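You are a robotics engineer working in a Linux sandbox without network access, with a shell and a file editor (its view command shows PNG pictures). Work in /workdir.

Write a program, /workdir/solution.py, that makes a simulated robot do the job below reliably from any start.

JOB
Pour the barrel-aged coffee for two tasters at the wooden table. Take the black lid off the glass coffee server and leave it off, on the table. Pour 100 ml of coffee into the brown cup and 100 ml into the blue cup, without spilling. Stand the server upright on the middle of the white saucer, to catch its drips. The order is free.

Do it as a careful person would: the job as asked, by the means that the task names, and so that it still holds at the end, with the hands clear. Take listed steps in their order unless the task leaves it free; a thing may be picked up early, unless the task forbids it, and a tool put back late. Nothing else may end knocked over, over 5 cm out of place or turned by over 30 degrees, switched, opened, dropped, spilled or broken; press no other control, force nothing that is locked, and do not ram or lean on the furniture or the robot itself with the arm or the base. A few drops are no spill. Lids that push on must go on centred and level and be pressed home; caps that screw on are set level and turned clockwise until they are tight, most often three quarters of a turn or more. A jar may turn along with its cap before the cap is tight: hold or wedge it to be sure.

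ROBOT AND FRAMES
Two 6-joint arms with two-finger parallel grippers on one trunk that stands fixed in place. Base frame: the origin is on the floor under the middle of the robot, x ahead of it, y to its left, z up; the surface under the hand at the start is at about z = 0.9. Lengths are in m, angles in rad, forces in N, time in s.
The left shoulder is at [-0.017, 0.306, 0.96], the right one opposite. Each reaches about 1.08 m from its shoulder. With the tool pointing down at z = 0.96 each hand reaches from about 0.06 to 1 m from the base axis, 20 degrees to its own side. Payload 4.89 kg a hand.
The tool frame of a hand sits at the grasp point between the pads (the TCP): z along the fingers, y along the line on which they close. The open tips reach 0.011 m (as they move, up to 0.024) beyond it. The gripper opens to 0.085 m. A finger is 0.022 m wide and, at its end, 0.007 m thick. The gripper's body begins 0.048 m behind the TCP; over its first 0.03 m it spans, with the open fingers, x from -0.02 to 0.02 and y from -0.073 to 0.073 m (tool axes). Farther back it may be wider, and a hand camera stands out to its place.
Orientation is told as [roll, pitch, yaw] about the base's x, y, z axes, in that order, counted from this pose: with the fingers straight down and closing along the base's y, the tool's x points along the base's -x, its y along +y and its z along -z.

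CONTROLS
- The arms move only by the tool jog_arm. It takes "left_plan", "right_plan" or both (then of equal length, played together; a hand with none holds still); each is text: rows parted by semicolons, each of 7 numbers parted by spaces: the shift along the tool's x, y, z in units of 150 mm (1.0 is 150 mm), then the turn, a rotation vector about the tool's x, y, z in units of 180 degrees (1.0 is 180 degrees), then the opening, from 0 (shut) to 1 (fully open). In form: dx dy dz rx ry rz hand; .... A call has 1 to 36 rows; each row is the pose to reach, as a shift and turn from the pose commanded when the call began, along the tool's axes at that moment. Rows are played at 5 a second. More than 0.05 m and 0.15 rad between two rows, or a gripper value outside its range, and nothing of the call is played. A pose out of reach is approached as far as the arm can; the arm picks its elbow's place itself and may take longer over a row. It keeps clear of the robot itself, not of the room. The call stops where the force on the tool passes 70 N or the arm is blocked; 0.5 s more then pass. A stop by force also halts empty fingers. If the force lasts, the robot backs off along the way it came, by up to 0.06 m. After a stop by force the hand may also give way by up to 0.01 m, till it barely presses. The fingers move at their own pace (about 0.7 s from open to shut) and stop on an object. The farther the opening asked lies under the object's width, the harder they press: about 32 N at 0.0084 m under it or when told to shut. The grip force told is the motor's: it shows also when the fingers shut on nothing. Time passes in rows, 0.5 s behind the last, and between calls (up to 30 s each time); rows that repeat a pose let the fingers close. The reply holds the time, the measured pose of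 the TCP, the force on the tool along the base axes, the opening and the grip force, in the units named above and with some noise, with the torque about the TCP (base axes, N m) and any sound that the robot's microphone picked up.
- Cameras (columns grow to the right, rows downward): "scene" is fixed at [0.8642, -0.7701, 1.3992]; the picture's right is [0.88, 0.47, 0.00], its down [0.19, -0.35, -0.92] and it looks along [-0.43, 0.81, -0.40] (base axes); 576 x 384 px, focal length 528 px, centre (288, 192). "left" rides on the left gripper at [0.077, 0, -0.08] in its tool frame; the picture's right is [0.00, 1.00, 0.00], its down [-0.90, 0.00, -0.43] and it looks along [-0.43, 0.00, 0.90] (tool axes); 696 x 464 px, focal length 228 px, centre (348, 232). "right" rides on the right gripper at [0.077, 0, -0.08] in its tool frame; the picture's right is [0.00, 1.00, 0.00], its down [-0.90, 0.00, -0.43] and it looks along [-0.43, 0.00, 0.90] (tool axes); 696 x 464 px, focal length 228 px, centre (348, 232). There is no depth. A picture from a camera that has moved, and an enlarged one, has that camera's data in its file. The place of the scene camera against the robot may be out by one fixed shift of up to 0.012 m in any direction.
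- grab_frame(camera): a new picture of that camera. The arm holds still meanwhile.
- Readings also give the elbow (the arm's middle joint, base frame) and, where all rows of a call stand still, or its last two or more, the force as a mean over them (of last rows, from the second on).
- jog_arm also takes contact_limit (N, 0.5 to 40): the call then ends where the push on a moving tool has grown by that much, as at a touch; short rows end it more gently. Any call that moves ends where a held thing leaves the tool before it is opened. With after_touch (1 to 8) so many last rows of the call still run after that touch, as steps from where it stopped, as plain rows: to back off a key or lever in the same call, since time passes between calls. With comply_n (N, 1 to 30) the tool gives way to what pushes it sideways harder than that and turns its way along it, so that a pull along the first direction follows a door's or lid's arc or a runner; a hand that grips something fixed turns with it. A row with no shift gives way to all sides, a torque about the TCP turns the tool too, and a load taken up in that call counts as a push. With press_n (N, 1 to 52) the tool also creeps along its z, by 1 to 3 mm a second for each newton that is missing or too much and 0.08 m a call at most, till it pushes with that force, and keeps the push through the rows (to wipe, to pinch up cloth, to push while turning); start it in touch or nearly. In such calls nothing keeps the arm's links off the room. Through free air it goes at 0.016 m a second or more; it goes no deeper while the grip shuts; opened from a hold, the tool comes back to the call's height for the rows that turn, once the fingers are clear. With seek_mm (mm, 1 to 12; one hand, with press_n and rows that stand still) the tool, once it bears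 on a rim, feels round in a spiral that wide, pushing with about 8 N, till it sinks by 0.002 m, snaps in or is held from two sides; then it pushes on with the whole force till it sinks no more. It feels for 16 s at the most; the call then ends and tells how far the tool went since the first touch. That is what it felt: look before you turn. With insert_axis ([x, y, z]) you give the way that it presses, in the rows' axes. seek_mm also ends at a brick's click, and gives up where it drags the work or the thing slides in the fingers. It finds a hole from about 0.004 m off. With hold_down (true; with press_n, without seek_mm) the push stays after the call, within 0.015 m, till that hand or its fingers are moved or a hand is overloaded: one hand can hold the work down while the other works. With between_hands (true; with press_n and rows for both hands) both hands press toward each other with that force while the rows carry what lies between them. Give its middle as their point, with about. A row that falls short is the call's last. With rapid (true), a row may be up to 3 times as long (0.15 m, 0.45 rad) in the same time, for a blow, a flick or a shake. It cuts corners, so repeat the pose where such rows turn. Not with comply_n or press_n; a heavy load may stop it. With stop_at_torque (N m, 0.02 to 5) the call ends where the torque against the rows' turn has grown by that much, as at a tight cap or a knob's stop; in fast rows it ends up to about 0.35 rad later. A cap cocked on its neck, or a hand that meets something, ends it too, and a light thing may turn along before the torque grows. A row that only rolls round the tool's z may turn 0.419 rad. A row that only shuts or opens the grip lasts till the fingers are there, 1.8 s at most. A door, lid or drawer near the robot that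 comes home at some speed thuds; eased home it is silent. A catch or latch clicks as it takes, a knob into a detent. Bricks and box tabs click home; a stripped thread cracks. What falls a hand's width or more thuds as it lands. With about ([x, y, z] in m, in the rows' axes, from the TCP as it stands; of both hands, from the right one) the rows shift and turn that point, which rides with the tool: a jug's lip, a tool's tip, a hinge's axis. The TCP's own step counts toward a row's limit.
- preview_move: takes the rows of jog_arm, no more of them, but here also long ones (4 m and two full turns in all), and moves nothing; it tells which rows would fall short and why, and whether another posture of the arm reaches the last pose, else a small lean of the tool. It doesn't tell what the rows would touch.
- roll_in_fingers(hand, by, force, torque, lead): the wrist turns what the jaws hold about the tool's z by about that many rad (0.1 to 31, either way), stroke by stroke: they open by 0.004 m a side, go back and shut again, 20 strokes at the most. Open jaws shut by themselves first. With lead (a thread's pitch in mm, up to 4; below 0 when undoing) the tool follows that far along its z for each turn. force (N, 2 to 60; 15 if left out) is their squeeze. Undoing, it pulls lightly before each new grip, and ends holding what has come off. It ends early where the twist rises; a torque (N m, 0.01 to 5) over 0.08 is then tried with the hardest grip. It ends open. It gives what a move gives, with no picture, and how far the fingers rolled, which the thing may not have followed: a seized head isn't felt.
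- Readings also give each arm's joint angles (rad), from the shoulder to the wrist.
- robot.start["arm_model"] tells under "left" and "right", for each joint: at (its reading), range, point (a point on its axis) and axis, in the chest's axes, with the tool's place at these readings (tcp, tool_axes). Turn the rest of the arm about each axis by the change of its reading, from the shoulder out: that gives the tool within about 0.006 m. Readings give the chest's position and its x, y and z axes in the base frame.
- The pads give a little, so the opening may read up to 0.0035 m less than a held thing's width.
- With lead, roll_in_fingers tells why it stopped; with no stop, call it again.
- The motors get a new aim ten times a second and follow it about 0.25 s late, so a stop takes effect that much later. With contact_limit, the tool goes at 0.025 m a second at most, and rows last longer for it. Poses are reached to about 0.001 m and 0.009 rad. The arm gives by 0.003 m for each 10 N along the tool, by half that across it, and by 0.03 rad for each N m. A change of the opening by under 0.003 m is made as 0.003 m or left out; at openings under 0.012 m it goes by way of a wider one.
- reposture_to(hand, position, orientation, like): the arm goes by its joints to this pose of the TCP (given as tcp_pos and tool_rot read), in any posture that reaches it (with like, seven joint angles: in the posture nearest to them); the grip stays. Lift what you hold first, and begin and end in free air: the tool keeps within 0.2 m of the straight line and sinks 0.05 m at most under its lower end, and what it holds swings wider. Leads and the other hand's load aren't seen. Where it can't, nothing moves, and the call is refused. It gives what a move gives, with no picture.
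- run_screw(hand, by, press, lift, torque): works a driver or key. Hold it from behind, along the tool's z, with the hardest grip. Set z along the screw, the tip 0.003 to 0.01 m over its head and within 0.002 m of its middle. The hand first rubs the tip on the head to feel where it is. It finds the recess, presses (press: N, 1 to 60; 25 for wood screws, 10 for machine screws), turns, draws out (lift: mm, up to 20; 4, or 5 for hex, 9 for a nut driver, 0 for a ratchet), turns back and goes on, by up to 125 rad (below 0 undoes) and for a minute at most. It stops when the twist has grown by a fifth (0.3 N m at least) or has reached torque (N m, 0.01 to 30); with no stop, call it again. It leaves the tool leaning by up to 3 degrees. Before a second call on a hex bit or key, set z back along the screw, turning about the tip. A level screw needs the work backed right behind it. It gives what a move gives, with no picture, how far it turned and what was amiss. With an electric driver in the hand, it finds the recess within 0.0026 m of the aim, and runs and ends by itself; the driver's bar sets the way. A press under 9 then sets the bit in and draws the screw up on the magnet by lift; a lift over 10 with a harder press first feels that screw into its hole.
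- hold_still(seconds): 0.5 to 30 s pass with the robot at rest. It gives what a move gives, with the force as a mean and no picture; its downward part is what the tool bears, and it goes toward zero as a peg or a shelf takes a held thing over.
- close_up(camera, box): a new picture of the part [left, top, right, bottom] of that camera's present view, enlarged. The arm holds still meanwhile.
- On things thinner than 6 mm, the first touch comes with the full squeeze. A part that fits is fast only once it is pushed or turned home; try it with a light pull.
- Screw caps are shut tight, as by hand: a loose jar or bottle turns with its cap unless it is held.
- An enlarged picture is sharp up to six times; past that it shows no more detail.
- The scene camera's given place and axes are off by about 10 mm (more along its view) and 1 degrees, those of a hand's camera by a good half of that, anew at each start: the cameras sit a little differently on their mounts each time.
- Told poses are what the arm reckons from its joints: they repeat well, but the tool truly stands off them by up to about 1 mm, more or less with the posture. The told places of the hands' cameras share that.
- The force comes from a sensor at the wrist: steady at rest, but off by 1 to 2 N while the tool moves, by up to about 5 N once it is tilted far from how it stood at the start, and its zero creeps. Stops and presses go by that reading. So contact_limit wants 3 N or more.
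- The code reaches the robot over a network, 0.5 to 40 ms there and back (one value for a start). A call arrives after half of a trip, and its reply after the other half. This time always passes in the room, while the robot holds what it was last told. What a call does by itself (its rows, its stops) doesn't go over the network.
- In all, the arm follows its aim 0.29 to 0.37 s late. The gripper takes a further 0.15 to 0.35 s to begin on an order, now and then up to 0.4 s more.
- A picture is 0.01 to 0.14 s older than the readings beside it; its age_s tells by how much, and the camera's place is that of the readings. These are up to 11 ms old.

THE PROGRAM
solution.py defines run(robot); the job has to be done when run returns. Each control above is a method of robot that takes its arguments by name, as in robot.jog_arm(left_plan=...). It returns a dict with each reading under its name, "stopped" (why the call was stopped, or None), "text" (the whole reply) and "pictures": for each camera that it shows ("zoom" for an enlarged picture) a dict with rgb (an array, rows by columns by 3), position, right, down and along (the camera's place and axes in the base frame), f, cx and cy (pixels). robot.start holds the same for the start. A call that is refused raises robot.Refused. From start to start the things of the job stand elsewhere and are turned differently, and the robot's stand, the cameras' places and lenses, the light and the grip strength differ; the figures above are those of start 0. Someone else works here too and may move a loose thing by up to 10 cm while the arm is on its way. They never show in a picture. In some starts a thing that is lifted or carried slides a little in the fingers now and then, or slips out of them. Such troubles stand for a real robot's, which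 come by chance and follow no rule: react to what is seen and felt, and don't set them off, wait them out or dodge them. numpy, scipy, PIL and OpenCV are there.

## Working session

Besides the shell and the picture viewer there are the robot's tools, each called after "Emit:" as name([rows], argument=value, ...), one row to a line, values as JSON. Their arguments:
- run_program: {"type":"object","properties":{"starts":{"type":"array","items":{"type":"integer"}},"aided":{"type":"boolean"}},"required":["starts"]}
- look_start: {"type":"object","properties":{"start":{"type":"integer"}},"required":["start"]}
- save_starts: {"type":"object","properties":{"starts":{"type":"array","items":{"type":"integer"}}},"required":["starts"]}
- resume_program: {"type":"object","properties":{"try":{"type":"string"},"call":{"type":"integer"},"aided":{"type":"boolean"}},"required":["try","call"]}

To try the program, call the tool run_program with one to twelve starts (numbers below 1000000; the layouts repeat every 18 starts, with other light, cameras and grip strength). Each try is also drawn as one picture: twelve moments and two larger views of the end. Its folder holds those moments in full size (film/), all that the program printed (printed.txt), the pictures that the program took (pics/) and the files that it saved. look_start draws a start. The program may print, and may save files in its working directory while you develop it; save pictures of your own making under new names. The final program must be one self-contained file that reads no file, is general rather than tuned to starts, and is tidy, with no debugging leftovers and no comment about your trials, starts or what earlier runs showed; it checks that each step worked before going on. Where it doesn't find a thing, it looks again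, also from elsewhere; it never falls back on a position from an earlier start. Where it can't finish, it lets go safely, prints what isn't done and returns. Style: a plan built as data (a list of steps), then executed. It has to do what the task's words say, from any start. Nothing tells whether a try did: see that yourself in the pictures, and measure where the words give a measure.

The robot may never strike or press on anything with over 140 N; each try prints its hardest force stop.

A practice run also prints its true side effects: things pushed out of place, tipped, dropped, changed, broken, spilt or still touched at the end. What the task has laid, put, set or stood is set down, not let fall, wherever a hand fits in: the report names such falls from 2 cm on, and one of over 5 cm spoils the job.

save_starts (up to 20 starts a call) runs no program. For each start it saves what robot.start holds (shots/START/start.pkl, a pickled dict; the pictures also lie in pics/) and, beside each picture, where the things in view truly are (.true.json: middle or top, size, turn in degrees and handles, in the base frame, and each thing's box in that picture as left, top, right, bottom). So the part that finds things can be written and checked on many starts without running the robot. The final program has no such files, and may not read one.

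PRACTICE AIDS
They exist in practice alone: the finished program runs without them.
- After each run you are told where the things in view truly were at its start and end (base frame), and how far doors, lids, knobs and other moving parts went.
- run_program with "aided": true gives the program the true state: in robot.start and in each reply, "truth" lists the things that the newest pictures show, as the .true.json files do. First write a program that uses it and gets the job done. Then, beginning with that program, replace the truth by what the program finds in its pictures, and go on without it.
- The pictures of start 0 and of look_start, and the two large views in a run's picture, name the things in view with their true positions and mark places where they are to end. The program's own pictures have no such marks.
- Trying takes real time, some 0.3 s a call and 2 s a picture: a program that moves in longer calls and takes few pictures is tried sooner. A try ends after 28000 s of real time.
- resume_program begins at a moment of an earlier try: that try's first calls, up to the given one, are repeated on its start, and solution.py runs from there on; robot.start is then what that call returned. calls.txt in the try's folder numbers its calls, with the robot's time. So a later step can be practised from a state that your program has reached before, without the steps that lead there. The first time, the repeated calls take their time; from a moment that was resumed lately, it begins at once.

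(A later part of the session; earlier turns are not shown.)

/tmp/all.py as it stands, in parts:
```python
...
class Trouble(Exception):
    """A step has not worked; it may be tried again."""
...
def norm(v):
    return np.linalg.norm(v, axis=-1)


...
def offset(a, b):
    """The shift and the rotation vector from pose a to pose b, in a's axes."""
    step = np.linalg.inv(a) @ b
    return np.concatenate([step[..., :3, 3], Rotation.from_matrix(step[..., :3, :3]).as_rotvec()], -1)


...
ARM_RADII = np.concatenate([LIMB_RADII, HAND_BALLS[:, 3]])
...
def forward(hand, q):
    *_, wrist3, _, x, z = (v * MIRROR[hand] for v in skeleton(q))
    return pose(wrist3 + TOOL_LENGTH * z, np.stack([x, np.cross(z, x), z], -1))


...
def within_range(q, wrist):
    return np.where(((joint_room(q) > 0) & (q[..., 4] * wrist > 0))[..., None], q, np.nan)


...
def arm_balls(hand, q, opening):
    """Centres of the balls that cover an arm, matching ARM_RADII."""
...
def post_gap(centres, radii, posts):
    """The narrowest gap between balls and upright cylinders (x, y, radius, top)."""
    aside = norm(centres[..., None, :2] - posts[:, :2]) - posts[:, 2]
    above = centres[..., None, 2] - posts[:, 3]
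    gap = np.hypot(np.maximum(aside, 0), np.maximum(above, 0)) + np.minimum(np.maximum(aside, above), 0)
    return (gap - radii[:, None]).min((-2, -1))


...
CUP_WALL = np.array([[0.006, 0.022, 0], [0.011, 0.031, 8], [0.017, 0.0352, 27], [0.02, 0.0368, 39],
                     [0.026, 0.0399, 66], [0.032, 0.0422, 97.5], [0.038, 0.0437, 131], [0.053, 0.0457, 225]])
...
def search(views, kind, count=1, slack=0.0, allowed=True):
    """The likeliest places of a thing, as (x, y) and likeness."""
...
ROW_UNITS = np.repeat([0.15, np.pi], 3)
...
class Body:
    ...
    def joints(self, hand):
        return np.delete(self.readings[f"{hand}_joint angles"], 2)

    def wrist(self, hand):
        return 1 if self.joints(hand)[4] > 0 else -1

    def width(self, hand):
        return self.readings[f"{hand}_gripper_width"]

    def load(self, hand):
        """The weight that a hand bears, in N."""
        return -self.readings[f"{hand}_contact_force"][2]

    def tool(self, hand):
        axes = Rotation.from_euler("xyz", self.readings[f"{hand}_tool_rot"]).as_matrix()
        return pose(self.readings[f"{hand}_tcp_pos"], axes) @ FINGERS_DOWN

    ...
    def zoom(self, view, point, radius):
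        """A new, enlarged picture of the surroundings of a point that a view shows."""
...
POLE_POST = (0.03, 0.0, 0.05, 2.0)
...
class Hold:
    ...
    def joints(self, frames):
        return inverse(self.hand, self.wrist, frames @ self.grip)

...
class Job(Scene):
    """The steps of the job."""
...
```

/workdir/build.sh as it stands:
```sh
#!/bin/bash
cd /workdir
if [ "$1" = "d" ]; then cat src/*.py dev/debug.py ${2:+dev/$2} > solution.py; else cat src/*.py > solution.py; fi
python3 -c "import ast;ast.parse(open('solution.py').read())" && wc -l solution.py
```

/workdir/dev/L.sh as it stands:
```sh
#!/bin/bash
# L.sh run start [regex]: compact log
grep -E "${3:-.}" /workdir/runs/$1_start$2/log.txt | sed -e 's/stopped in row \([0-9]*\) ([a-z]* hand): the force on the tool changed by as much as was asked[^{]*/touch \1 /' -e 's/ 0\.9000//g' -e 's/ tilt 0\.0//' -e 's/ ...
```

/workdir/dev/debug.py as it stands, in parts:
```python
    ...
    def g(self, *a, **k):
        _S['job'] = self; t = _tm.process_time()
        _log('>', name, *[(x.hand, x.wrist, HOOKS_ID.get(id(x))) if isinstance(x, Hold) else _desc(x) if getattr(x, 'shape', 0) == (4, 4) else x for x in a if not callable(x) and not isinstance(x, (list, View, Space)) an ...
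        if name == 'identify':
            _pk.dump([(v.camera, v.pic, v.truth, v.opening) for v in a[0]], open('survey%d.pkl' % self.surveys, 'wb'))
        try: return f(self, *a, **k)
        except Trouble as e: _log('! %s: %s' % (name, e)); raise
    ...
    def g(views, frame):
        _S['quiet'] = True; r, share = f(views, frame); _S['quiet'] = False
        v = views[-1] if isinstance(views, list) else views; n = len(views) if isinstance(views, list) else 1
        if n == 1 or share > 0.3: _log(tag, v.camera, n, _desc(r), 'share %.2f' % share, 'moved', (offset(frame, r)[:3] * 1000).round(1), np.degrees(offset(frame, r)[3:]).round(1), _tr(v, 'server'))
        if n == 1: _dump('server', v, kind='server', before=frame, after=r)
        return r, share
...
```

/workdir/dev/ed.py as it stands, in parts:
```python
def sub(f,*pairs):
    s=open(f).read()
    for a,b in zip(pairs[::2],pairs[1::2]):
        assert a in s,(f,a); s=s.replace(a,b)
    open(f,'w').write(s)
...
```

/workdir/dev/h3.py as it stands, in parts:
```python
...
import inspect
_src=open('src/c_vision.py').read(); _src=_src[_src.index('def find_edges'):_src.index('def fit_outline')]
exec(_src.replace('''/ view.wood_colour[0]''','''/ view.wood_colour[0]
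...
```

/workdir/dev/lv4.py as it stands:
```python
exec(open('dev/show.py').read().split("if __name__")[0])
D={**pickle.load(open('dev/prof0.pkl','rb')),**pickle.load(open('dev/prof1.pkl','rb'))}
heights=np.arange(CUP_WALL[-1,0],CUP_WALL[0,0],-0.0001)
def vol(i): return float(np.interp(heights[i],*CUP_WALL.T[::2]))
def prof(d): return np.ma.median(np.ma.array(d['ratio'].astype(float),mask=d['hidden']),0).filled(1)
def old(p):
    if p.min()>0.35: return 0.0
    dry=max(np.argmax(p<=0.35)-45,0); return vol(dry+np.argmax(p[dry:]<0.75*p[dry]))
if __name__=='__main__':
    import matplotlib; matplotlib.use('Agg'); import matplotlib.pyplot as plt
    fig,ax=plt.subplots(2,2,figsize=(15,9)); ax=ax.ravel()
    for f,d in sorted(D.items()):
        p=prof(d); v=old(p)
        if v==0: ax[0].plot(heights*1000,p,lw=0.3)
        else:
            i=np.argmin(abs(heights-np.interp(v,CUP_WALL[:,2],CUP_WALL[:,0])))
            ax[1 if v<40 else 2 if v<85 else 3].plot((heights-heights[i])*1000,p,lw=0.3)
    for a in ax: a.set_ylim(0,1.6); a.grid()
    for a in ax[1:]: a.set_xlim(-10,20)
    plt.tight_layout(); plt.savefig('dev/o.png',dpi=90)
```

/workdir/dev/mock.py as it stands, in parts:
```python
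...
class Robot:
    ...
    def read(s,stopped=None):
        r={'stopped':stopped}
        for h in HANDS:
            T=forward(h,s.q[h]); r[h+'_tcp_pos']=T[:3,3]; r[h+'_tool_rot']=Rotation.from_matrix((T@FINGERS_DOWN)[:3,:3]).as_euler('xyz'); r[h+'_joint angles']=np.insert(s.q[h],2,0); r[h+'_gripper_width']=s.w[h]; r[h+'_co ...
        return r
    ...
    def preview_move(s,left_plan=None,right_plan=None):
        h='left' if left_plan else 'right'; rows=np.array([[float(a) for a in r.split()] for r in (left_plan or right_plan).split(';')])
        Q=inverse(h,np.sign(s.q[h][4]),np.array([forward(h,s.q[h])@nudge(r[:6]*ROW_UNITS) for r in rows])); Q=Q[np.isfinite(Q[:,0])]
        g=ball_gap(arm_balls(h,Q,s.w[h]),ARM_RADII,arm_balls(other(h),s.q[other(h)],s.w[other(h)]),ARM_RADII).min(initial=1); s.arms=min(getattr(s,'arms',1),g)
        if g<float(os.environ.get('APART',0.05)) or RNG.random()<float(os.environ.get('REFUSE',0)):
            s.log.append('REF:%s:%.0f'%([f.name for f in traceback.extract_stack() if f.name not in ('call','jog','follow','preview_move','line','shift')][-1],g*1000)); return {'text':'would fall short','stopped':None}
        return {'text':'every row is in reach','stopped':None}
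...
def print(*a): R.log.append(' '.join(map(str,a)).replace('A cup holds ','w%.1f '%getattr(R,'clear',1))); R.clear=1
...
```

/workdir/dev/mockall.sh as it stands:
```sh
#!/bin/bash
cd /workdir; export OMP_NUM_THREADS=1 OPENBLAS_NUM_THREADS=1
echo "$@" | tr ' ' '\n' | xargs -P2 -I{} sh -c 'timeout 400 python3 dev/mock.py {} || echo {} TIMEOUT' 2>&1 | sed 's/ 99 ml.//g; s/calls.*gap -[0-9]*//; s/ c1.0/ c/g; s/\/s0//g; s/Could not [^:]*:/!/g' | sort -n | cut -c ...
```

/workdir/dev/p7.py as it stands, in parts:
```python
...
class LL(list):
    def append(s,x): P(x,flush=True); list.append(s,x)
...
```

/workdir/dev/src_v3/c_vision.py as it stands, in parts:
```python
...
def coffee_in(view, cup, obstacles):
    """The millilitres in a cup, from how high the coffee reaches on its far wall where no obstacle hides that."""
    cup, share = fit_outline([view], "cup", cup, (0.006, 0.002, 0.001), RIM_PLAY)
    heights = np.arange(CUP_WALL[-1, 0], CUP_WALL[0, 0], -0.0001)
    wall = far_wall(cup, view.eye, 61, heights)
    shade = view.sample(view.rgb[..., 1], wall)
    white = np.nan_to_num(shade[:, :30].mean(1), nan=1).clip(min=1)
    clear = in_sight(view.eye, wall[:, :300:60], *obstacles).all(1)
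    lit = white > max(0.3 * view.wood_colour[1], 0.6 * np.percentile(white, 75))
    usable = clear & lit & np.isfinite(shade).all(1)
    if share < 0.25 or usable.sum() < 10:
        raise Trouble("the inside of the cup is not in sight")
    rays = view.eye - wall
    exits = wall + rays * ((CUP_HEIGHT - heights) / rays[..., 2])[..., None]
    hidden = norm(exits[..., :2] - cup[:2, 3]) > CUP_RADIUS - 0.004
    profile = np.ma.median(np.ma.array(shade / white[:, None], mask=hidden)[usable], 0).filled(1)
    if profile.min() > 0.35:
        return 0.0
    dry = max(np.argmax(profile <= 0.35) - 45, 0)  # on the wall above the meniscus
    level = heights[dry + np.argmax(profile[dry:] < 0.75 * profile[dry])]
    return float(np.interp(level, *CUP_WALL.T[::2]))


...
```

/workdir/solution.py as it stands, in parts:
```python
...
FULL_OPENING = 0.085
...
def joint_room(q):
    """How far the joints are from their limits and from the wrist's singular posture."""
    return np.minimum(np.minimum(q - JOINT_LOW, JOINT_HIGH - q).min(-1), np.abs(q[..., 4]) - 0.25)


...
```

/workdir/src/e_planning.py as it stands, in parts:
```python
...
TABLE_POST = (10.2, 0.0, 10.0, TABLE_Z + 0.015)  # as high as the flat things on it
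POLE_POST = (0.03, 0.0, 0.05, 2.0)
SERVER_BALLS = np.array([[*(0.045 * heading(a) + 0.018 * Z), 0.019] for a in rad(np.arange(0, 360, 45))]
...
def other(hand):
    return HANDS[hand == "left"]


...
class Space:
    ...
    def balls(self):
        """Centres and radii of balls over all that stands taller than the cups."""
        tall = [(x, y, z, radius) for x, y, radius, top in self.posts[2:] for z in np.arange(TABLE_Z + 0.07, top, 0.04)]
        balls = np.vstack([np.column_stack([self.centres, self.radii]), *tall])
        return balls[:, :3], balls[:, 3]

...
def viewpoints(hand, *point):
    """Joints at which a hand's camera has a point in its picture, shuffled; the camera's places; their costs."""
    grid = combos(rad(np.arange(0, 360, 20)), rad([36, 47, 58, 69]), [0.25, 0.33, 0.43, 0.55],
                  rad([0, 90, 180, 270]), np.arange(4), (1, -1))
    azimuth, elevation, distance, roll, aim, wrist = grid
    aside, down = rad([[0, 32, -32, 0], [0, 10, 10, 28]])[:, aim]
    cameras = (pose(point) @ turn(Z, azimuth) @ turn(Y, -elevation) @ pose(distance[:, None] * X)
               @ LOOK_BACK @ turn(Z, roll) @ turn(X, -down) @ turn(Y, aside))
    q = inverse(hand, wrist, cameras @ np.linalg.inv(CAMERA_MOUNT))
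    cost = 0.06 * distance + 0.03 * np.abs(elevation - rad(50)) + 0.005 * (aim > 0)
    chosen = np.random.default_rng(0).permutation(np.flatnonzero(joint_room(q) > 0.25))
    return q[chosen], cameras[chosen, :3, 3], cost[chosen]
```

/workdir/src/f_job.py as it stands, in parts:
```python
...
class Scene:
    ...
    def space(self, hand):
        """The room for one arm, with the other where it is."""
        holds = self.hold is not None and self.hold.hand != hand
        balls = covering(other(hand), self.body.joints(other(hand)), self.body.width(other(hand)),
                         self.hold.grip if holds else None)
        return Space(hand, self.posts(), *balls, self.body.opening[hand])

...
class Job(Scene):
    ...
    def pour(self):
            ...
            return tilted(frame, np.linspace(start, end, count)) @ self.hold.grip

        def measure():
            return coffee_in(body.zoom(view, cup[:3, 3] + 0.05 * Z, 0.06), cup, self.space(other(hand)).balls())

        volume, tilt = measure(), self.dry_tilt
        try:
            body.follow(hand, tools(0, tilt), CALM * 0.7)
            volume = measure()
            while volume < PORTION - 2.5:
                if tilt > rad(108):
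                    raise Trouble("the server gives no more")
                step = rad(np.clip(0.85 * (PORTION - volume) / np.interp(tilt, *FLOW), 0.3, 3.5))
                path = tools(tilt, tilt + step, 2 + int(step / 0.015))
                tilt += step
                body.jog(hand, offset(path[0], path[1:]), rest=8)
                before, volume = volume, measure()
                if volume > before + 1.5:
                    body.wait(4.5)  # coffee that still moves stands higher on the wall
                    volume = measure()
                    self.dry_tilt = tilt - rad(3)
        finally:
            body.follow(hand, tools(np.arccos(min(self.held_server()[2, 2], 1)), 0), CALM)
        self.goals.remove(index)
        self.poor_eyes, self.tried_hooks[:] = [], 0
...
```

View /workdir/dev/o.png

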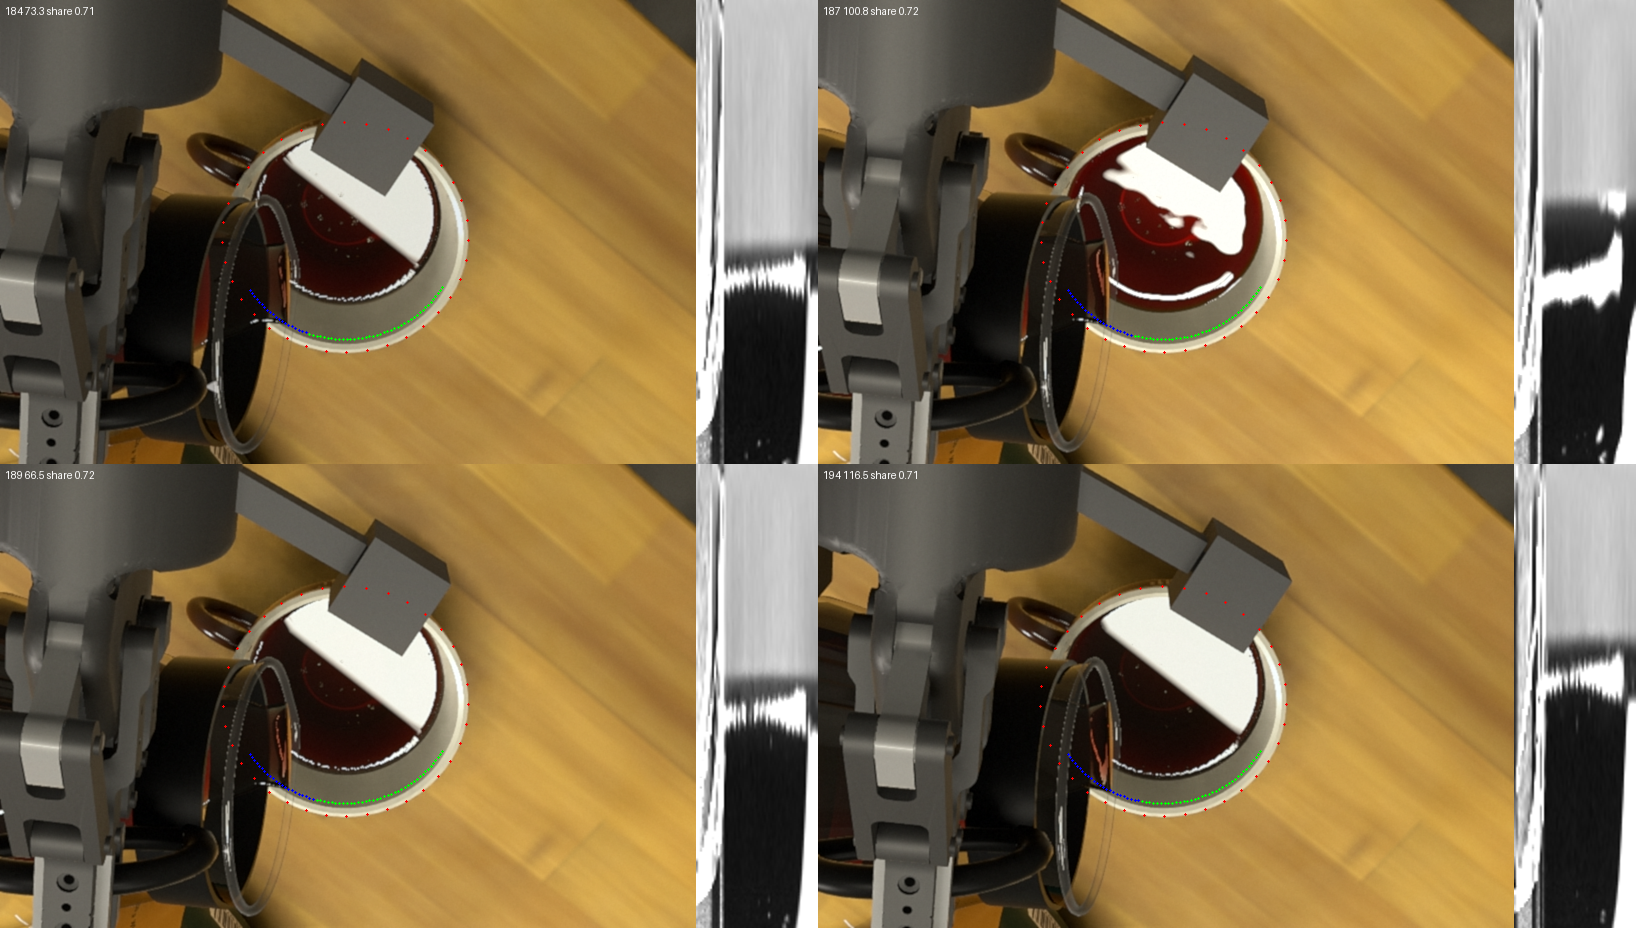

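```bash
cd /workdir && export OMP_NUM_THREADS=1 OPENBLAS_NUM_THREADS=1 && python3 - <<'EOF'
s=open('dev/lv4.py').read(); s=s[:s.index("if __name__=='__main__':")]
s+='''if __name__=='__main__':
    im=np.full((800,1400,3),255,np.uint8); rng=np.random.default_rng(0)
    def pt(k,x,y): return np.column_stack([k%2*700+x*700,k//2*400+400-np.clip(y,0,1.6)*250]).astype(np.int32)
    for f,d in sorted(D.items()):
        p=prof(d); v=old(p); col=tuple(int(c) for c in rng.integers(0,200,3))
        if v==0: P=pt(0,(heights-0.006)/0.047,p)
        else:
            i=np.argmin(abs(heights-np.interp(v,CUP_WALL[:,2],CUP_WALL[:,0]))); x=((heights-heights[i])*1000+10)/30; m=(x>0)&(x<1)
            P=pt(1 if v<40 else 2 if v<85 else 3,x[m],p[m])
        cv2.polylines(im,[P],False,col,1)
    for k in range(4):
        for y in (0,0.35,0.5,0.75,1): cv2.polylines(im,[pt(k,np.array([0,1]),np.array([y,y]))],False,(0,0,255),1)
        for x in np.arange(0,1,1/6): cv2.polylines(im,[pt(k,np.array([x,x]),np.array([0,1.6]))],False,(180,180,180),1)
    cv2.imwrite('dev/o.png',im)
'''
open('dev/lv4.py','w').write(s)
EOF
python3 dev/lv4.py
```

```text
(no output)
```

View /workdir/dev/o.png

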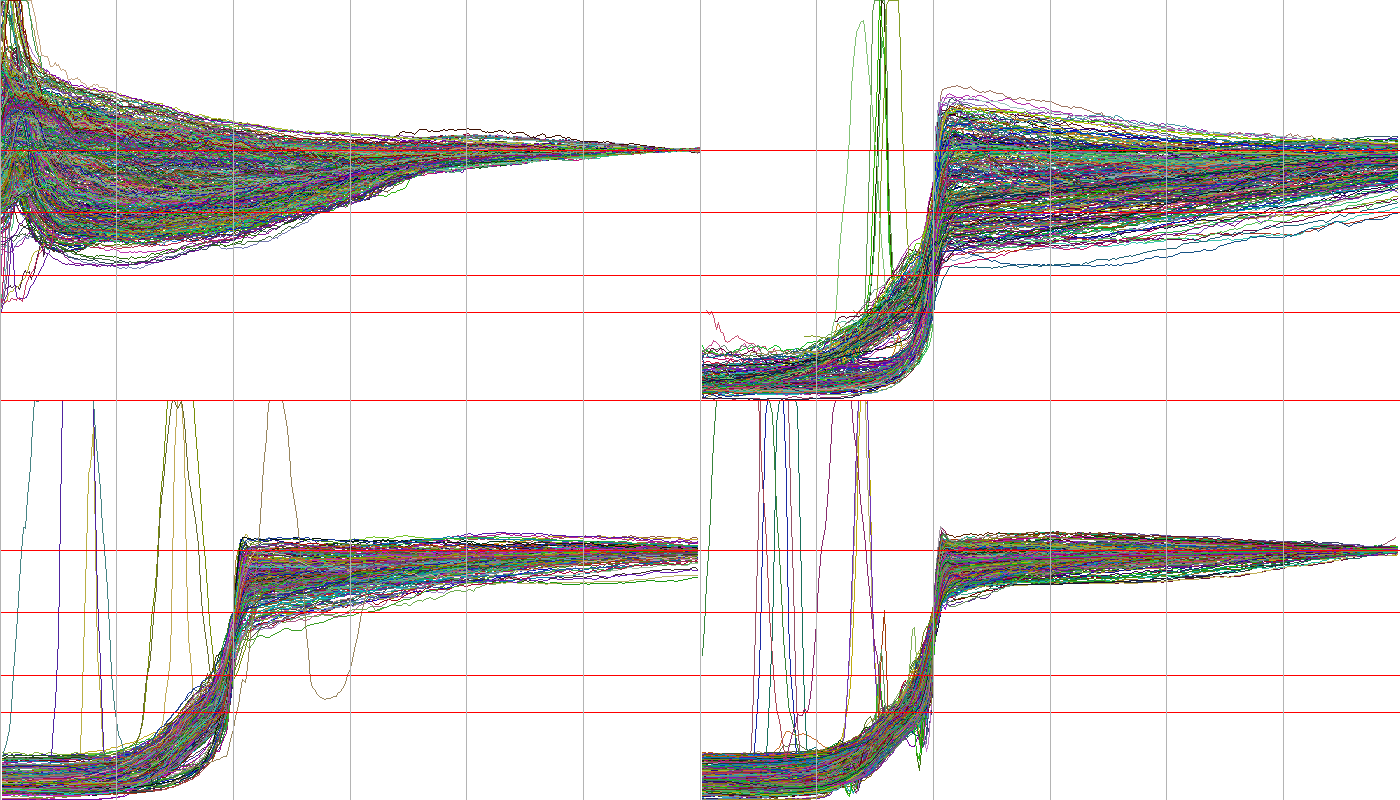

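```bash
cd /workdir && export OMP_NUM_THREADS=1 OPENBLAS_NUM_THREADS=1 && cat > dev/lv5.py <<'EOF'
exec(open('dev/lv4.py').read().split("if __name__=='__main__':\n    im=")[0])
def new(p,k=30):
    falls=p[k:]<0.75*p[:-k]
    if p.min()>0.35 or not falls.any(): return 0.0
    return vol(k+np.argmax(falls))
R=[(f,old(prof(d)),new(prof(d))) for f,d in sorted(D.items())]
a=np.array([r[1:] for r in R]); df=a[:,1]-a[:,0]
for lo,hi in ((0,0.01),(0.01,40),(40,85),(85,200)):
    m=(a[:,0]>=lo)&(a[:,0]<hi); print(lo,hi,m.sum(),np.percentile(df[m],[0,1,25,50,75,99,100]),df[m].mean())
for (f,o,n),x in zip(R,df):
    if abs(x)>2: print(f,round(o,1),round(n,1))
# margin: the sharpest fall on the dry wall above the level
M=[]
for f,d in D.items():
    p=prof(d); v=new(p); i=np.argmin(abs(heights-np.interp(max(v,8),CUP_WALL[:,2],CUP_WALL[:,0])))-15
    M.append(((p[30:i]/p[:i-30]).min(),f))
print(sorted(M)[:5])
EOF
python3 dev/lv5.py
```

```text
0 0.01 824 [0. 0. 0. 0. 0. 0. 0.] 0.0
0.01 40 370 [-2.   -0.4   0.    0.    0.    0.4   0.45] -0.028315315315316236
40 85 362 [-0.53 -0.53  0.    0.    0.    0.53 28.35] 0.07417127071823419
85 200 1030 [-0.56 -0.56  0.    0.    0.    0.53  0.56] -0.019441747572815277
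runs/046_start142/v205_level.pkl 39.0 37.0
runs/064_start147/v179_level.pkl 41.2 44.8
runs/064_start147/v184_level.pkl 73.3 77.0
runs/064_start147/v189_level.pkl 66.5 94.9
[(np.float64(0.8491171749598716), 'runs/046_start145/v124_level.pkl'), (np.float64(0.8559431524547804), 'runs/044_start126/v293_level.pkl'), (np.float64(0.8592105263157894), 'runs/043_start106/v157_level.pkl'), (np.float64(0.8622034449138771), 'runs/044_start126/v290_level.pkl'), (np.float64(0.8653658536585366), 'runs/044_start126/v296_level.pkl')]
```

```bash
cd /workdir && grep PREVIEW runs/064*/log.txt | sed 's/no clear posture.*axes)//' | cut -c1-330; f=$(grep -l "^\[233 376s\] PREVIEW" runs/064*/log.txt); grep -B6 -A6 "^\[233 376s\] PREVIEW" $f | cut -c1-200; python3 - <<'EOF'
import glob,re
import numpy as np
worst=[]
for f in glob.glob('/workdir/runs/0[346]*/log.txt'):
    L=[(int(m.group(1)),float(m.group(2)),float(m.group(3))) for m in re.finditer(r'\[(\d+) \d+s\] ml ([\d.]+) tilt ([\d.]+)',open(f).read())]
    S=[a for a,b in zip(L,L[1:]+[(0,0,-1)]) if b[2]!=a[2]]
    for a,b in zip(S,S[1:]):
        if b[2]>a[2]>30: worst.append((round(b[1]-a[1],1),f[14:28],b[0]))
print(sorted(worst)[:8],sorted(worst)[-4:])
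EOF
```

```text
runs/064_start147/log.txt:[135 235s] PREVIEW left hand would fall short: row 19, 20, 21 (row 19: the arm would meet the robot's body; short by 0.028 m and 0.105 rad; no clear posture reaches the last pose from here; it does with the tool turned  [('left', array([-0.297, -0.456,  1.559,  1.108,  1.571,  0.002]))]
runs/064_start147/log.txt:[136 235s] PREVIEW left hand would fall short: row 19, 20, 21 (row 19: the arm would meet the robot's body; short by 0.032 m and 0.105 rad; no clear posture reaches the last pose from here; it does with the tool turned  [('left', array([-0.297, -0.456,  1.559,  1.108,  1.571,  0.002]))]
runs/064_start147/log.txt:[139 243s] PREVIEW left hand would fall short: row 13, 14, 15, 16, 17, 18 (row 13: the arm would meet the robot's body; short by 0.012 m and 0.087 rad; no clear posture reaches the last pose from here; it does with the  [('left', array([ 0.798, -0.677,  1.491,  1.129,  1.243,  1.78 ]))]
runs/064_start147/log.txt:[140 243s] PREVIEW left hand would fall short: row 15, 16, 17, 18 (row 15: the arm would meet the robot's body; short by 0.004 m and 0.052 rad; no clear posture reaches the last pose from here; it does with the tool tur [('left', array([ 0.798, -0.677,  1.491,  1.129,  1.243,  1.78 ]))]
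runs/064_start165/log.txt:[233 376s] PREVIEW left hand would fall short: row 4 (row 4: the arm would meet the robot's body; short by 0.004 m and 0.017 rad; another posture of the arm reaches the last pose) [('left', array([ 1.62 , -0.522,  1.696,  0.962,  2.026,  2.018]))]
[224 362s] ml 95.4 tilt 88.29 [87] w 0.0103 off [array([ 4., -0., -1.])]
[227 365s] ml 108.1 tilt 89.02 [88] w 0.0108 off [array([ 4., -1., -1.])]
[229 370s] ml 100.3 tilt 89.02 [88] w 0.0108 off [array([ 4., -1., -1.])]
[232 376s] held right 1 0.3982 0.2903 0.9894 az -42.0 tilt 0.9 share 0.29 moved [-1.4 -0.4  0.7] [-0.8  1.1 -2.1] T(0.3971 0.2900 0.9830 az -38 tilt 4)
[232 376s] swing 6.6 lean [ 0.4 -0.3] total [ 0.8 -6.1  1.8  0.  -0.  -6.6]
[232 376s] > carry 0.9419 0.0559 1.0000 az -80.0 tilt 0.0
[233 376s] PREVIEW left hand would fall short: row 4 (row 4: the arm would meet the robot's body; short by 0.004 m and 0.017 rad; another posture of the arm reaches the last pose) [('left', array([ 1.
[237 392s] > watch saucer 0.9419 0.0559 0.9000 az 0.0 tilt 0.0
[240 397s] fit saucer 1 0.9413 0.0549 0.9000 az 0.0 tilt 0.0 share 0.74 moved [-0.564 -0.993  0.   ] [0. 0. 0.] T(0.9420 0.0550 0.9000 az -122 tilt 0)
[241 397s] held right 1 0.9449 0.0553 0.9991 az -83.2 tilt 2.8 share 0.31 moved [ 1.3  1.6 -0.2] [ 0.5 -2.3 -3.2] T(0.9433 0.0570 0.9930 az -76 tilt 4)
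[241 397s] swing 10.2 lean [ 0.9 -2.6] total [-0.9 -9.4  4.6 -0.  -0.  -9.8]
[241 397s] > lower 0.9413 0.0549 0.9100 az -80.0 tilt 0.0 0.0
[245 402s] STOP stopped in row 9 (right hand): the force on the tool changed by as much as was asked; the commanded  {'right': ([0.9588, -0.0205, 0.9899], [-3.8, 0.2, -4.3], 0.0103)}
[(-7.8, '040_start68/lo', 237), (-7.5, '042_start102/l', 138), (-7.3, '060_start146/l', 188), (-7.2, '040_start64/lo', 177), (-7.2, '044_start124/l', 187), (-6.9, '041_start73/lo', 131), (-6.8, '064_start147/l', 189), (-6.3, '042_start104/l', 238)] [(45.7, '041_start78/lo', 378), (45.7, '044_start125/l', 157), (46.6, '045_start117/l', 161), (50.0, '064_start147/l', 194)]
```

```bash
cd /workdir && python3 - <<'EOF'
import glob,re
import numpy as np
worst=[]; ms=[]
for f in glob.glob('/workdir/runs/0[346]*/log.txt'):
    L=[(int(m.group(1)),float(m.group(2)),float(m.group(3))) for m in re.finditer(r'\[(\d+) \d+s\] ml ([\d.]+) tilt ([\d.]+)',open(f).read())]
    S=[a for a,b in zip(L,L[1:]+[(0,0,-1)]) if b[0]!=a[0]+2]
    ms+=[(round(b[1]-a[1],1),f[14:28],b[0]) for a,b in zip(L,L[1:]) if b[0]==a[0]+2]
    for a,b in zip(S,S[1:]):
        if b[0]-a[0]<=5 and a[2]>30: worst.append((round(b[1]-a[1],1),f[14:28],b[0]))
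print(sorted(worst)[:6],sorted(worst)[-4:]); print(sorted(ms)[:6],sorted(ms)[-4:])
EOF
cat > dev/y52.py <<'EOF'
def run(robot):
    import re, json
    j = Job(robot); b = j.body; rng = np.random.default_rng(1); out = []
    hand = 'left'; q0 = b.joints(hand); w = b.wrist(hand); n = 0; print(q0)
    for _ in range(40000):
        q1 = np.array([rng.uniform(0.6, 2), rng.uniform(-0.85, 0.4), rng.uniform(1.2, 2.8), rng.uniform(-0.5, 3), rng.uniform(0.4, 2.4), rng.uniform(-2.5, 2.5)])
        Q = within_range(np.linspace(q0, q1, 37)[1:], w)
        if np.isnan(Q).any(): continue
        C = arm_balls(hand, Q, b.width(hand)); g = post_gap(C[:, 1:], ARM_RADII[1:], np.array([POLE_POST]))
        if g.min() > 0.04: continue
        steps = offset(b.tool(hand), forward(hand, Q))
        if np.abs(np.diff(steps[:, 3:], axis=0)).max() > 1: continue
        rows = np.column_stack([steps / ROW_UNITS, np.full(len(steps), b.width(hand) / 0.0853).clip(0, 1)])
        try: t = robot.preview_move(**{hand + '_plan': ';'.join(' '.join(f'{v:.5f}' for v in row) for row in rows)})['text']
        except robot.Refused as e: continue
        m = re.search(r'\(row (\d+): ([^;]*);', t)
        out.append(dict(hand=hand, w=b.width(hand), Q=Q.tolist(), row=int(m.group(1)) if m else None, why=m.group(2) if m else t[:80])); n += 1
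        if n >= 250: break
    json.dump(out, open('probe.json', 'w'))
EOF
./build.sh d y52.py; grep -n "watch cup" runs/064_start147/log.txt | head -2
```

```text
[(-6.8, '064_start147/l', 189), (-5.9, '040_start65/lo', 121), (-5.9, '040_start65/lo', 124), (-0.6, '045_start128/l', 224), (-0.5, '037_start58/lo', 129), (-0.5, '040_start68/lo', 187)] [(45.7, '041_start78/lo', 378), (45.7, '044_start125/l', 157), (46.6, '045_start117/l', 161), (50.0, '064_start147/l', 194)]
[(-34.3, '064_start147/l', 189), (-11.1, '040_start65/lo', 280), (-10.5, '040_start65/lo', 265), (-10.5, '040_start65/lo', 275), (-10.0, '064_start147/l', 184), (-9.5, '064_start154/l', 179)] [(8.4, '037_start46/lo', 109), (8.6, '046_start145/l', 124), (9.0, '045_start117/l', 161), (11.7, '036_start40/lo', 118)]
1731 solution.py
45:[134 235s] > watch cup 0.3460 0.3360 0.9000 az 0.0 tilt 0.0
75:[201 331s] > watch cup 0.2836 0.0630 0.9000 az 0.0 tilt 0.0
```

Emit:
resume_program(try="064_start147", call=134)

```text
start 147: the program ran to its end; ended at 239 s after 250 calls; force stops 0; side effects: server is still touched; picture: runs/065_start147/film.png
truly, at the start (base frame, m): coffee server middle [0.634, 0.107, 0.96], turned -161.0 degrees; coffee cup middle [0.288, 0.05, 0.929], turned 121.0 degrees; coffee cup middle [0.345, 0.322, 0.929], turned 101.0 degrees; saucer middle [0.942, 0.055, 0.91], turned 58.0 degrees; coffee bag middle [0.508, 0.381, 0.992], turned 71.0 degrees; server lid middle [0.624, 0.103, 1.017], turned -161.0 degrees; teaspoon middle [0.83, 0.23, 0.907], turned 174.0 degrees; kitchen scale middle [0.84, -0.23, 0.909], turned 90.0 degrees
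truly, at the end (base frame, m): coffee server middle [0.395, 0.27, 1.05], turned 132.0 degrees; coffee cup middle [0.288, 0.05, 0.929], turned 121.0 degrees; coffee cup middle [0.345, 0.322, 0.929], turned 101.0 degrees; saucer middle [0.942, 0.055, 0.91], turned 58.0 degrees; coffee bag middle [0.508, 0.381, 0.992], turned 71.0 degrees; teaspoon middle [0.83, 0.23, 0.907], turned 174.0 degrees; server lid middle [0.735, -0.015, 0.911], turned -161.0 degrees
truly, parts that move: kitchen scale tare button slides from 0 (shut) to 2 (open) mm: -0 at the start, -0 to -0 on the way, -0 at the end
[-0.297 -0.456  1.559  1.108  1.571  0.002]
```

```bash
cd /workdir && export OMP_NUM_THREADS=1 OPENBLAS_NUM_THREADS=1 && cat > dev/z11.py <<'EOF'
import sys,json,collections
args=sys.argv[1:]; sys.argv=sys.argv[:1]
exec(open('dev/mock.py').read())
P=builtins.print
def part(i): return 'upper' if i<7 else 'elbow' if i<10 else 'fore' if i<19 else 'wrist' if i<25 else 'flange' if i<29 else 'cam' if i<31 else 'palm' if i<34 else 'knuck' if i<36 else 'finger'
D=json.load(open(args[0])); P(collections.Counter(d['why'] for d in D))
G=collections.defaultdict(list); ok=[]
for d in D:
    Q=np.array(d['Q']); C=arm_balls(d['hand'],Q,d['w'])
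    g=norm(C[...,:2]-POLE_POST[:2])-POLE_POST[2]-ARM_RADII
    if 'body' in d['why']:
        k=d['row']-1; i=np.argmin(g[k]); G[part(i)].append((g[k,i]*1000,*C[k,i]))
for k,v in G.items():
    v=np.array(v); P(k,len(v),np.percentile(v[:,0],[0,25,50,75,90,100]).round()); P(v[np.argsort(-v[:,0])[:6]].round(2))
EOF
python3 dev/z11.py runs/065_start147/probe.json; W=200 dev/L.sh 040 65 '\] ml' | head -12
```

```text
Counter({'the arm would meet the other arm': 167, 'every row is in reach': 48, "the arm would meet the robot's body": 35})
fore 2 [-36. -11.  13.  38.  52.  62.]
[[ 62.23   0.06   0.18   1.32]
 [-35.6    0.08   0.06   1.3 ]]
flange 16 [-73. -53. -19.  19.  27.  36.]
[[36.07  0.06  0.13  1.18]
 [28.76 -0.02  0.12  1.16]
 [24.44  0.07  0.11  1.19]
 [21.01 -0.06  0.07  1.39]
 [18.36 -0.03  0.09  1.38]
 [14.74  0.04  0.11  1.51]]
wrist 2 [-75. -69. -63. -57. -54. -51.]
[[-51.11   0.05   0.04   1.62]
 [-75.05   0.01  -0.01   1.39]]
finger 10 [-65. -31. -24.  26.  35.  50.]
[[ 50.24  -0.02   0.11   1.57]
 [ 33.64  -0.03   0.09   1.42]
 [ 33.    -0.07   0.03   1.31]
 [  6.52  -0.     0.07   1.56]
 [-22.62   0.03   0.05   1.37]
 [-25.79   0.06   0.03   1.41]]
palm 1 [-54. -54. -54. -54. -54. -54.]
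[[-54.42   0.04   0.03   1.39]]
knuck 2 [-60. -48. -36. -23. -16. -11.]
[[-10.72   0.03   0.06   1.36]
 [-60.29   0.03  -0.01   1.6 ]]
cam 2 [-27. -13.   1.  16.  24.  30.]
[[ 29.57  -0.01   0.1    1.5 ]
 [-26.58   0.01  -0.05   1.56]]
[115 200s] ml 0.0 tilt 0.19 [2] w 0.0108 off [array([-1., 1., -4.])]
[118 206s] ml 11.8 tilt 41.74 [42] w 0.0104 off [array([-3., 3., -1.])]
[121 209s] ml 5.9 tilt 45.36 [45] w 0.0104 off [array([-2., 4., -0.])]
[124 212s] ml 0.0 tilt 48.88 [49] w 0.0104 off [array([-3., 4., -1.])]
[127 216s] ml 0.0 tilt 52.16 [52] w 0.0104 off [array([-2., 4., 0.])]
[130 219s] ml 0.0 tilt 55.77 [56] w 0.0104 off [array([-3., 3., 1.])]
[133 222s] ml 0.0 tilt 59.16 [59] w 0.0104 off [array([-3., 4., 1.])]
[136 226s] ml 22.9 tilt 62.67 [62] w 0.0104 off [array([-2., 3., 1.])]
[138 231s] ml 26.4 tilt 62.67 [62] w 0.0104 off [array([-2., 3., 1.])]
[141 234s] ml 72.3 tilt 66.29 [66] w 0.0104 off [array([-3., 3., 1.])]
[143 239s] ml 68.6 tilt 66.29 [66] w 0.0104 off [array([-3., 3., 1.])]
[146 242s] ml 93.8 tilt 68.21 [68] w 0.0104 off [array([-3., 3., 1.])]
```

```bash
cd /workdir && python3 - <<'EOF'
exec(open('dev/ed.py').read())
sub('src/c_vision.py','''    dry = max(np.argmax(profile <= 0.35) - 45, 0)  # on the wall above the meniscus
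    level = heights[dry + np.argmax(profile[dry:] < 0.75 * profile[dry])]
''','''    dark = np.argmax(profile <= 0.35)
    falls = 30 + np.flatnonzero(profile[30:] < 0.75 * profile[:-30])  # the first counts: lamps may glint below it
    level = heights[falls[falls > dark - 100].min(initial=dark)]
''')
sub('src/f_job.py','''        def measure():
            return coffee_in(body.zoom(view, cup[:3, 3] + 0.05 * Z, 0.06), cup, self.space(other(hand)).balls())
''','''        def measure(last=0.0):
            seen = coffee_in(body.zoom(view, cup[:3, 3] + 0.05 * Z, 0.06), cup, self.space(other(hand)).balls())
            if seen < last - 15:
                raise Trouble("the level in the cup is not seen clearly")
            return seen
''',"before, volume = volume, measure()","before, volume = volume, measure(volume)",'''                    volume = measure()
''','''                    volume = measure(volume)
''')
sub('src/e_planning.py',"POLE_POST = (0.03, 0.0, 0.05, 2.0)","POLE_POST = (0.03, 0.0, 0.075, 2.0)  # with the distance that the robot keeps from its trunk")
EOF
./build.sh && python3 dev/lint.py; grep -n "posts\[2:\]\|posts(without)\[1:\]" src/*.py; dev/mockall.sh 0 2 3 4 5 8 9 10 12 13 14 17
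```

```text
1622 solution.py
unused def run
src/e_planning.py:58:        tall = [(x, y, z, radius) for x, y, radius, top in self.posts[2:] for z in np.arange(TABLE_Z + 0.07, top, 0.04)]
src/f_job.py:74:        for x, y, radius, _ in self.posts(without)[1:]:
Still running in the background as job /tmp/bash_jobs.1000/6fdb82981cb6 (pid 15647).
```

```bash
tail -12 /tmp/bash_jobs.1000/6fdb82981cb6/stdout
```

```text
0 76s  arms 145 R+1/-1/p23/s12 (0.58,-0.01,-120) R+1/-1/p16/s6 c w1.0 c w1.0 s0.8 (0.72,0.10,-150) Done.
2 88s  arms 97 R-1/+1/p16/s6 c w1.0 c w1.0 (0.70,-0.17,-100) L-1/+1/p8/s6 s0.5 (1.03,0.16,-110) Done.
3 72s  arms 79 R+1/+1/p23/s6 (0.34,-0.13,80) L+1/+1/p23/s6 c w1.0 HIGH70 c w1.0 s0.7 (0.94,0.06,180) Done.
4 103s  arms 104 R+1/-1/p16/s6 c w1.0 c w1.0 (0.54,0.11,-120) L-1/+1/p16/s6 s0.6 (0.83,0.12,-100) Done.
5 82s  arms 100 R+1/-1/p23/s6 c w1.0 c w1.0 s0.6 (1.00,0.08,160) Done.
8 81s  arms 120 R-1/+1/p8 c w1.0 HIGH25 c w1.0 s0.5 (0.98,-0.04,-80) Done.
9 104s  arms 141 R+1/+1/p23 (0.62,-0.01,-20) R-1/+1/p16/s6 c w1.0 c w1.0 s0.6 (0.80,-0.02,-50) Done.
10 116s  arms 95 R+1/-1/p16/s6 (0.34,-0.09,-80) R-1/+1/p8/s6 c w1.0 c w1.0 s0.5 (0.94,0.07,-60) Done.
12 71s  arms 127 R-1/+1/p16/s6 c w1.0 c w1.0 s0.6 (0.86,-0.05,-60) Done.
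13 103s  arms 99 L+1/-1/p23/s12 (0.46,-0.05,-40) R-1/+1/p16/s6 c w1.0 c w1.0 (0.38,0.19,0) L+1/+1/p30/s12 s0.7 (1.06,0.11,-170) Done.
14 75s  arms 61 L-1/+1/p23/s6 (0.70,-0.17,-100) R-1/+1/p16/s6 c w1.0 c w1.0 s0.7 (0.28,-0.07,-70) Done.
17 96s  arms 83 L-1/+1/p23/s12 (0.78,-0.05,-100) R-1/+1/p8/s6 c w1.0 HIGH25 c w1.0 s0.5 (0.96,0.06,-70) Done.
```

```bash
cd /workdir && python3 - <<'EOF'
exec(open('dev/ed.py').read())
sub('src/e_planning.py',"POLE_POST = (0.03, 0.0, 0.075, 2.0)  # with the distance that the robot keeps from its trunk","POLE_POST = (0.03, 0.0, 0.05, 2.0)",
"    chosen = np.random.default_rng(0).permutation(np.flatnonzero(joint_room(q) > 0.25))\n",
"    off_trunk = post_gap(arm_balls(hand, q, FULL_OPENING), ARM_RADII, np.array([POLE_POST])) > 0.055\n    chosen = np.random.default_rng(0).permutation(np.flatnonzero(off_trunk & (joint_room(q) > 0.25)))\n")
EOF
./build.sh && python3 dev/lint.py; python3 - <<'EOF'
import sys,glob,warnings,time
warnings.simplefilter('error')
exec(open('/workdir/solution.py').read())
t=time.time(); print([len(a) for a in viewpoints('left',0.345,0.336,0.958)],time.time()-t)
EOF
dev/mockall.sh 0 3 4 8 9 11 15 17
```

```text
1623 solution.py
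unused def run
[1939, 1939, 1939] 0.14356064796447754
0 103s  arms 88 L-1/-1/p16/s6 (0.86,-0.05,80) R-1/-1/p16/s6 c w1.0 c w1.0 s0.6 (0.72,0.10,130) Done.
3 84s  arms 80 R+1/+1/p23/s6 (0.62,0.23,0) R-1/+1/p8/s6 HIGH25 c w1.0 c w1.0 s0.5 (0.94,0.06,-70) Done.
4 117s  arms 79 R+1/-1/p16/s6 c w1.0 c w1.0 (0.58,-0.25,-120) L-1/+1/p16/s6 s0.5 (0.83,0.12,-90) Done.
8 96s  arms 130 R-1/+1/p8/s6 c w1.0 c w1.0 s0.5 (0.98,-0.04,-80) Done.
9 110s  arms 101 R+1/+1/p16/s6 (0.42,-0.25,100) R-1/-1/p16/s6 c w1.0 c w1.0 s0.6 (0.80,-0.02,130) Done.
11 48s  arms 124 pinch left R-1/+1/p8 HIGH70 c w1.0 (0.70,-0.17,-40) R+1/+1/p16/s12 HIGH70 c w1.0 s0.7 (0.40,0.02,50) Done.
15 100s  arms 114 L-1/+1/p16/s6 c w1.0 HIGH25 c w1.0 s0.6 (0.77,0.00,-90) Done.
17 75s  arms 88 L-1/+1/p23/s12 (0.78,-0.05,-100) R-1/+1/p8/s6 c w1.0 HIGH25 c w1.0 s0.5 (0.96,0.06,-70) Done.Exception ignored in: <_io.FileIO name='/workdir/solution.py' mode='rb' closefd=True>
Traceback (most recent call last):
  File "<stdin>", line 3, in <module>
ResourceWarning: unclosed file <_io.TextIOWrapper name='/workdir/solution.py' mode='r' encoding='UTF-8'>
```

```bash
cd /workdir && export OMP_NUM_THREADS=1 OPENBLAS_NUM_THREADS=1 && python3 dev/lv2.py runs/064_start147/v{169,174,179,184,187,189,194}_level.pkl | cut -c1-12 | tr '\n' ' '; ./build.sh d
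```

```text
169 0.0 shar 174 9.6 shar 179 44.8 sha 184 77.0 sha 187 100.8 sh 189 94.9 sha 194 116.5 sh 1717 solution.py
```

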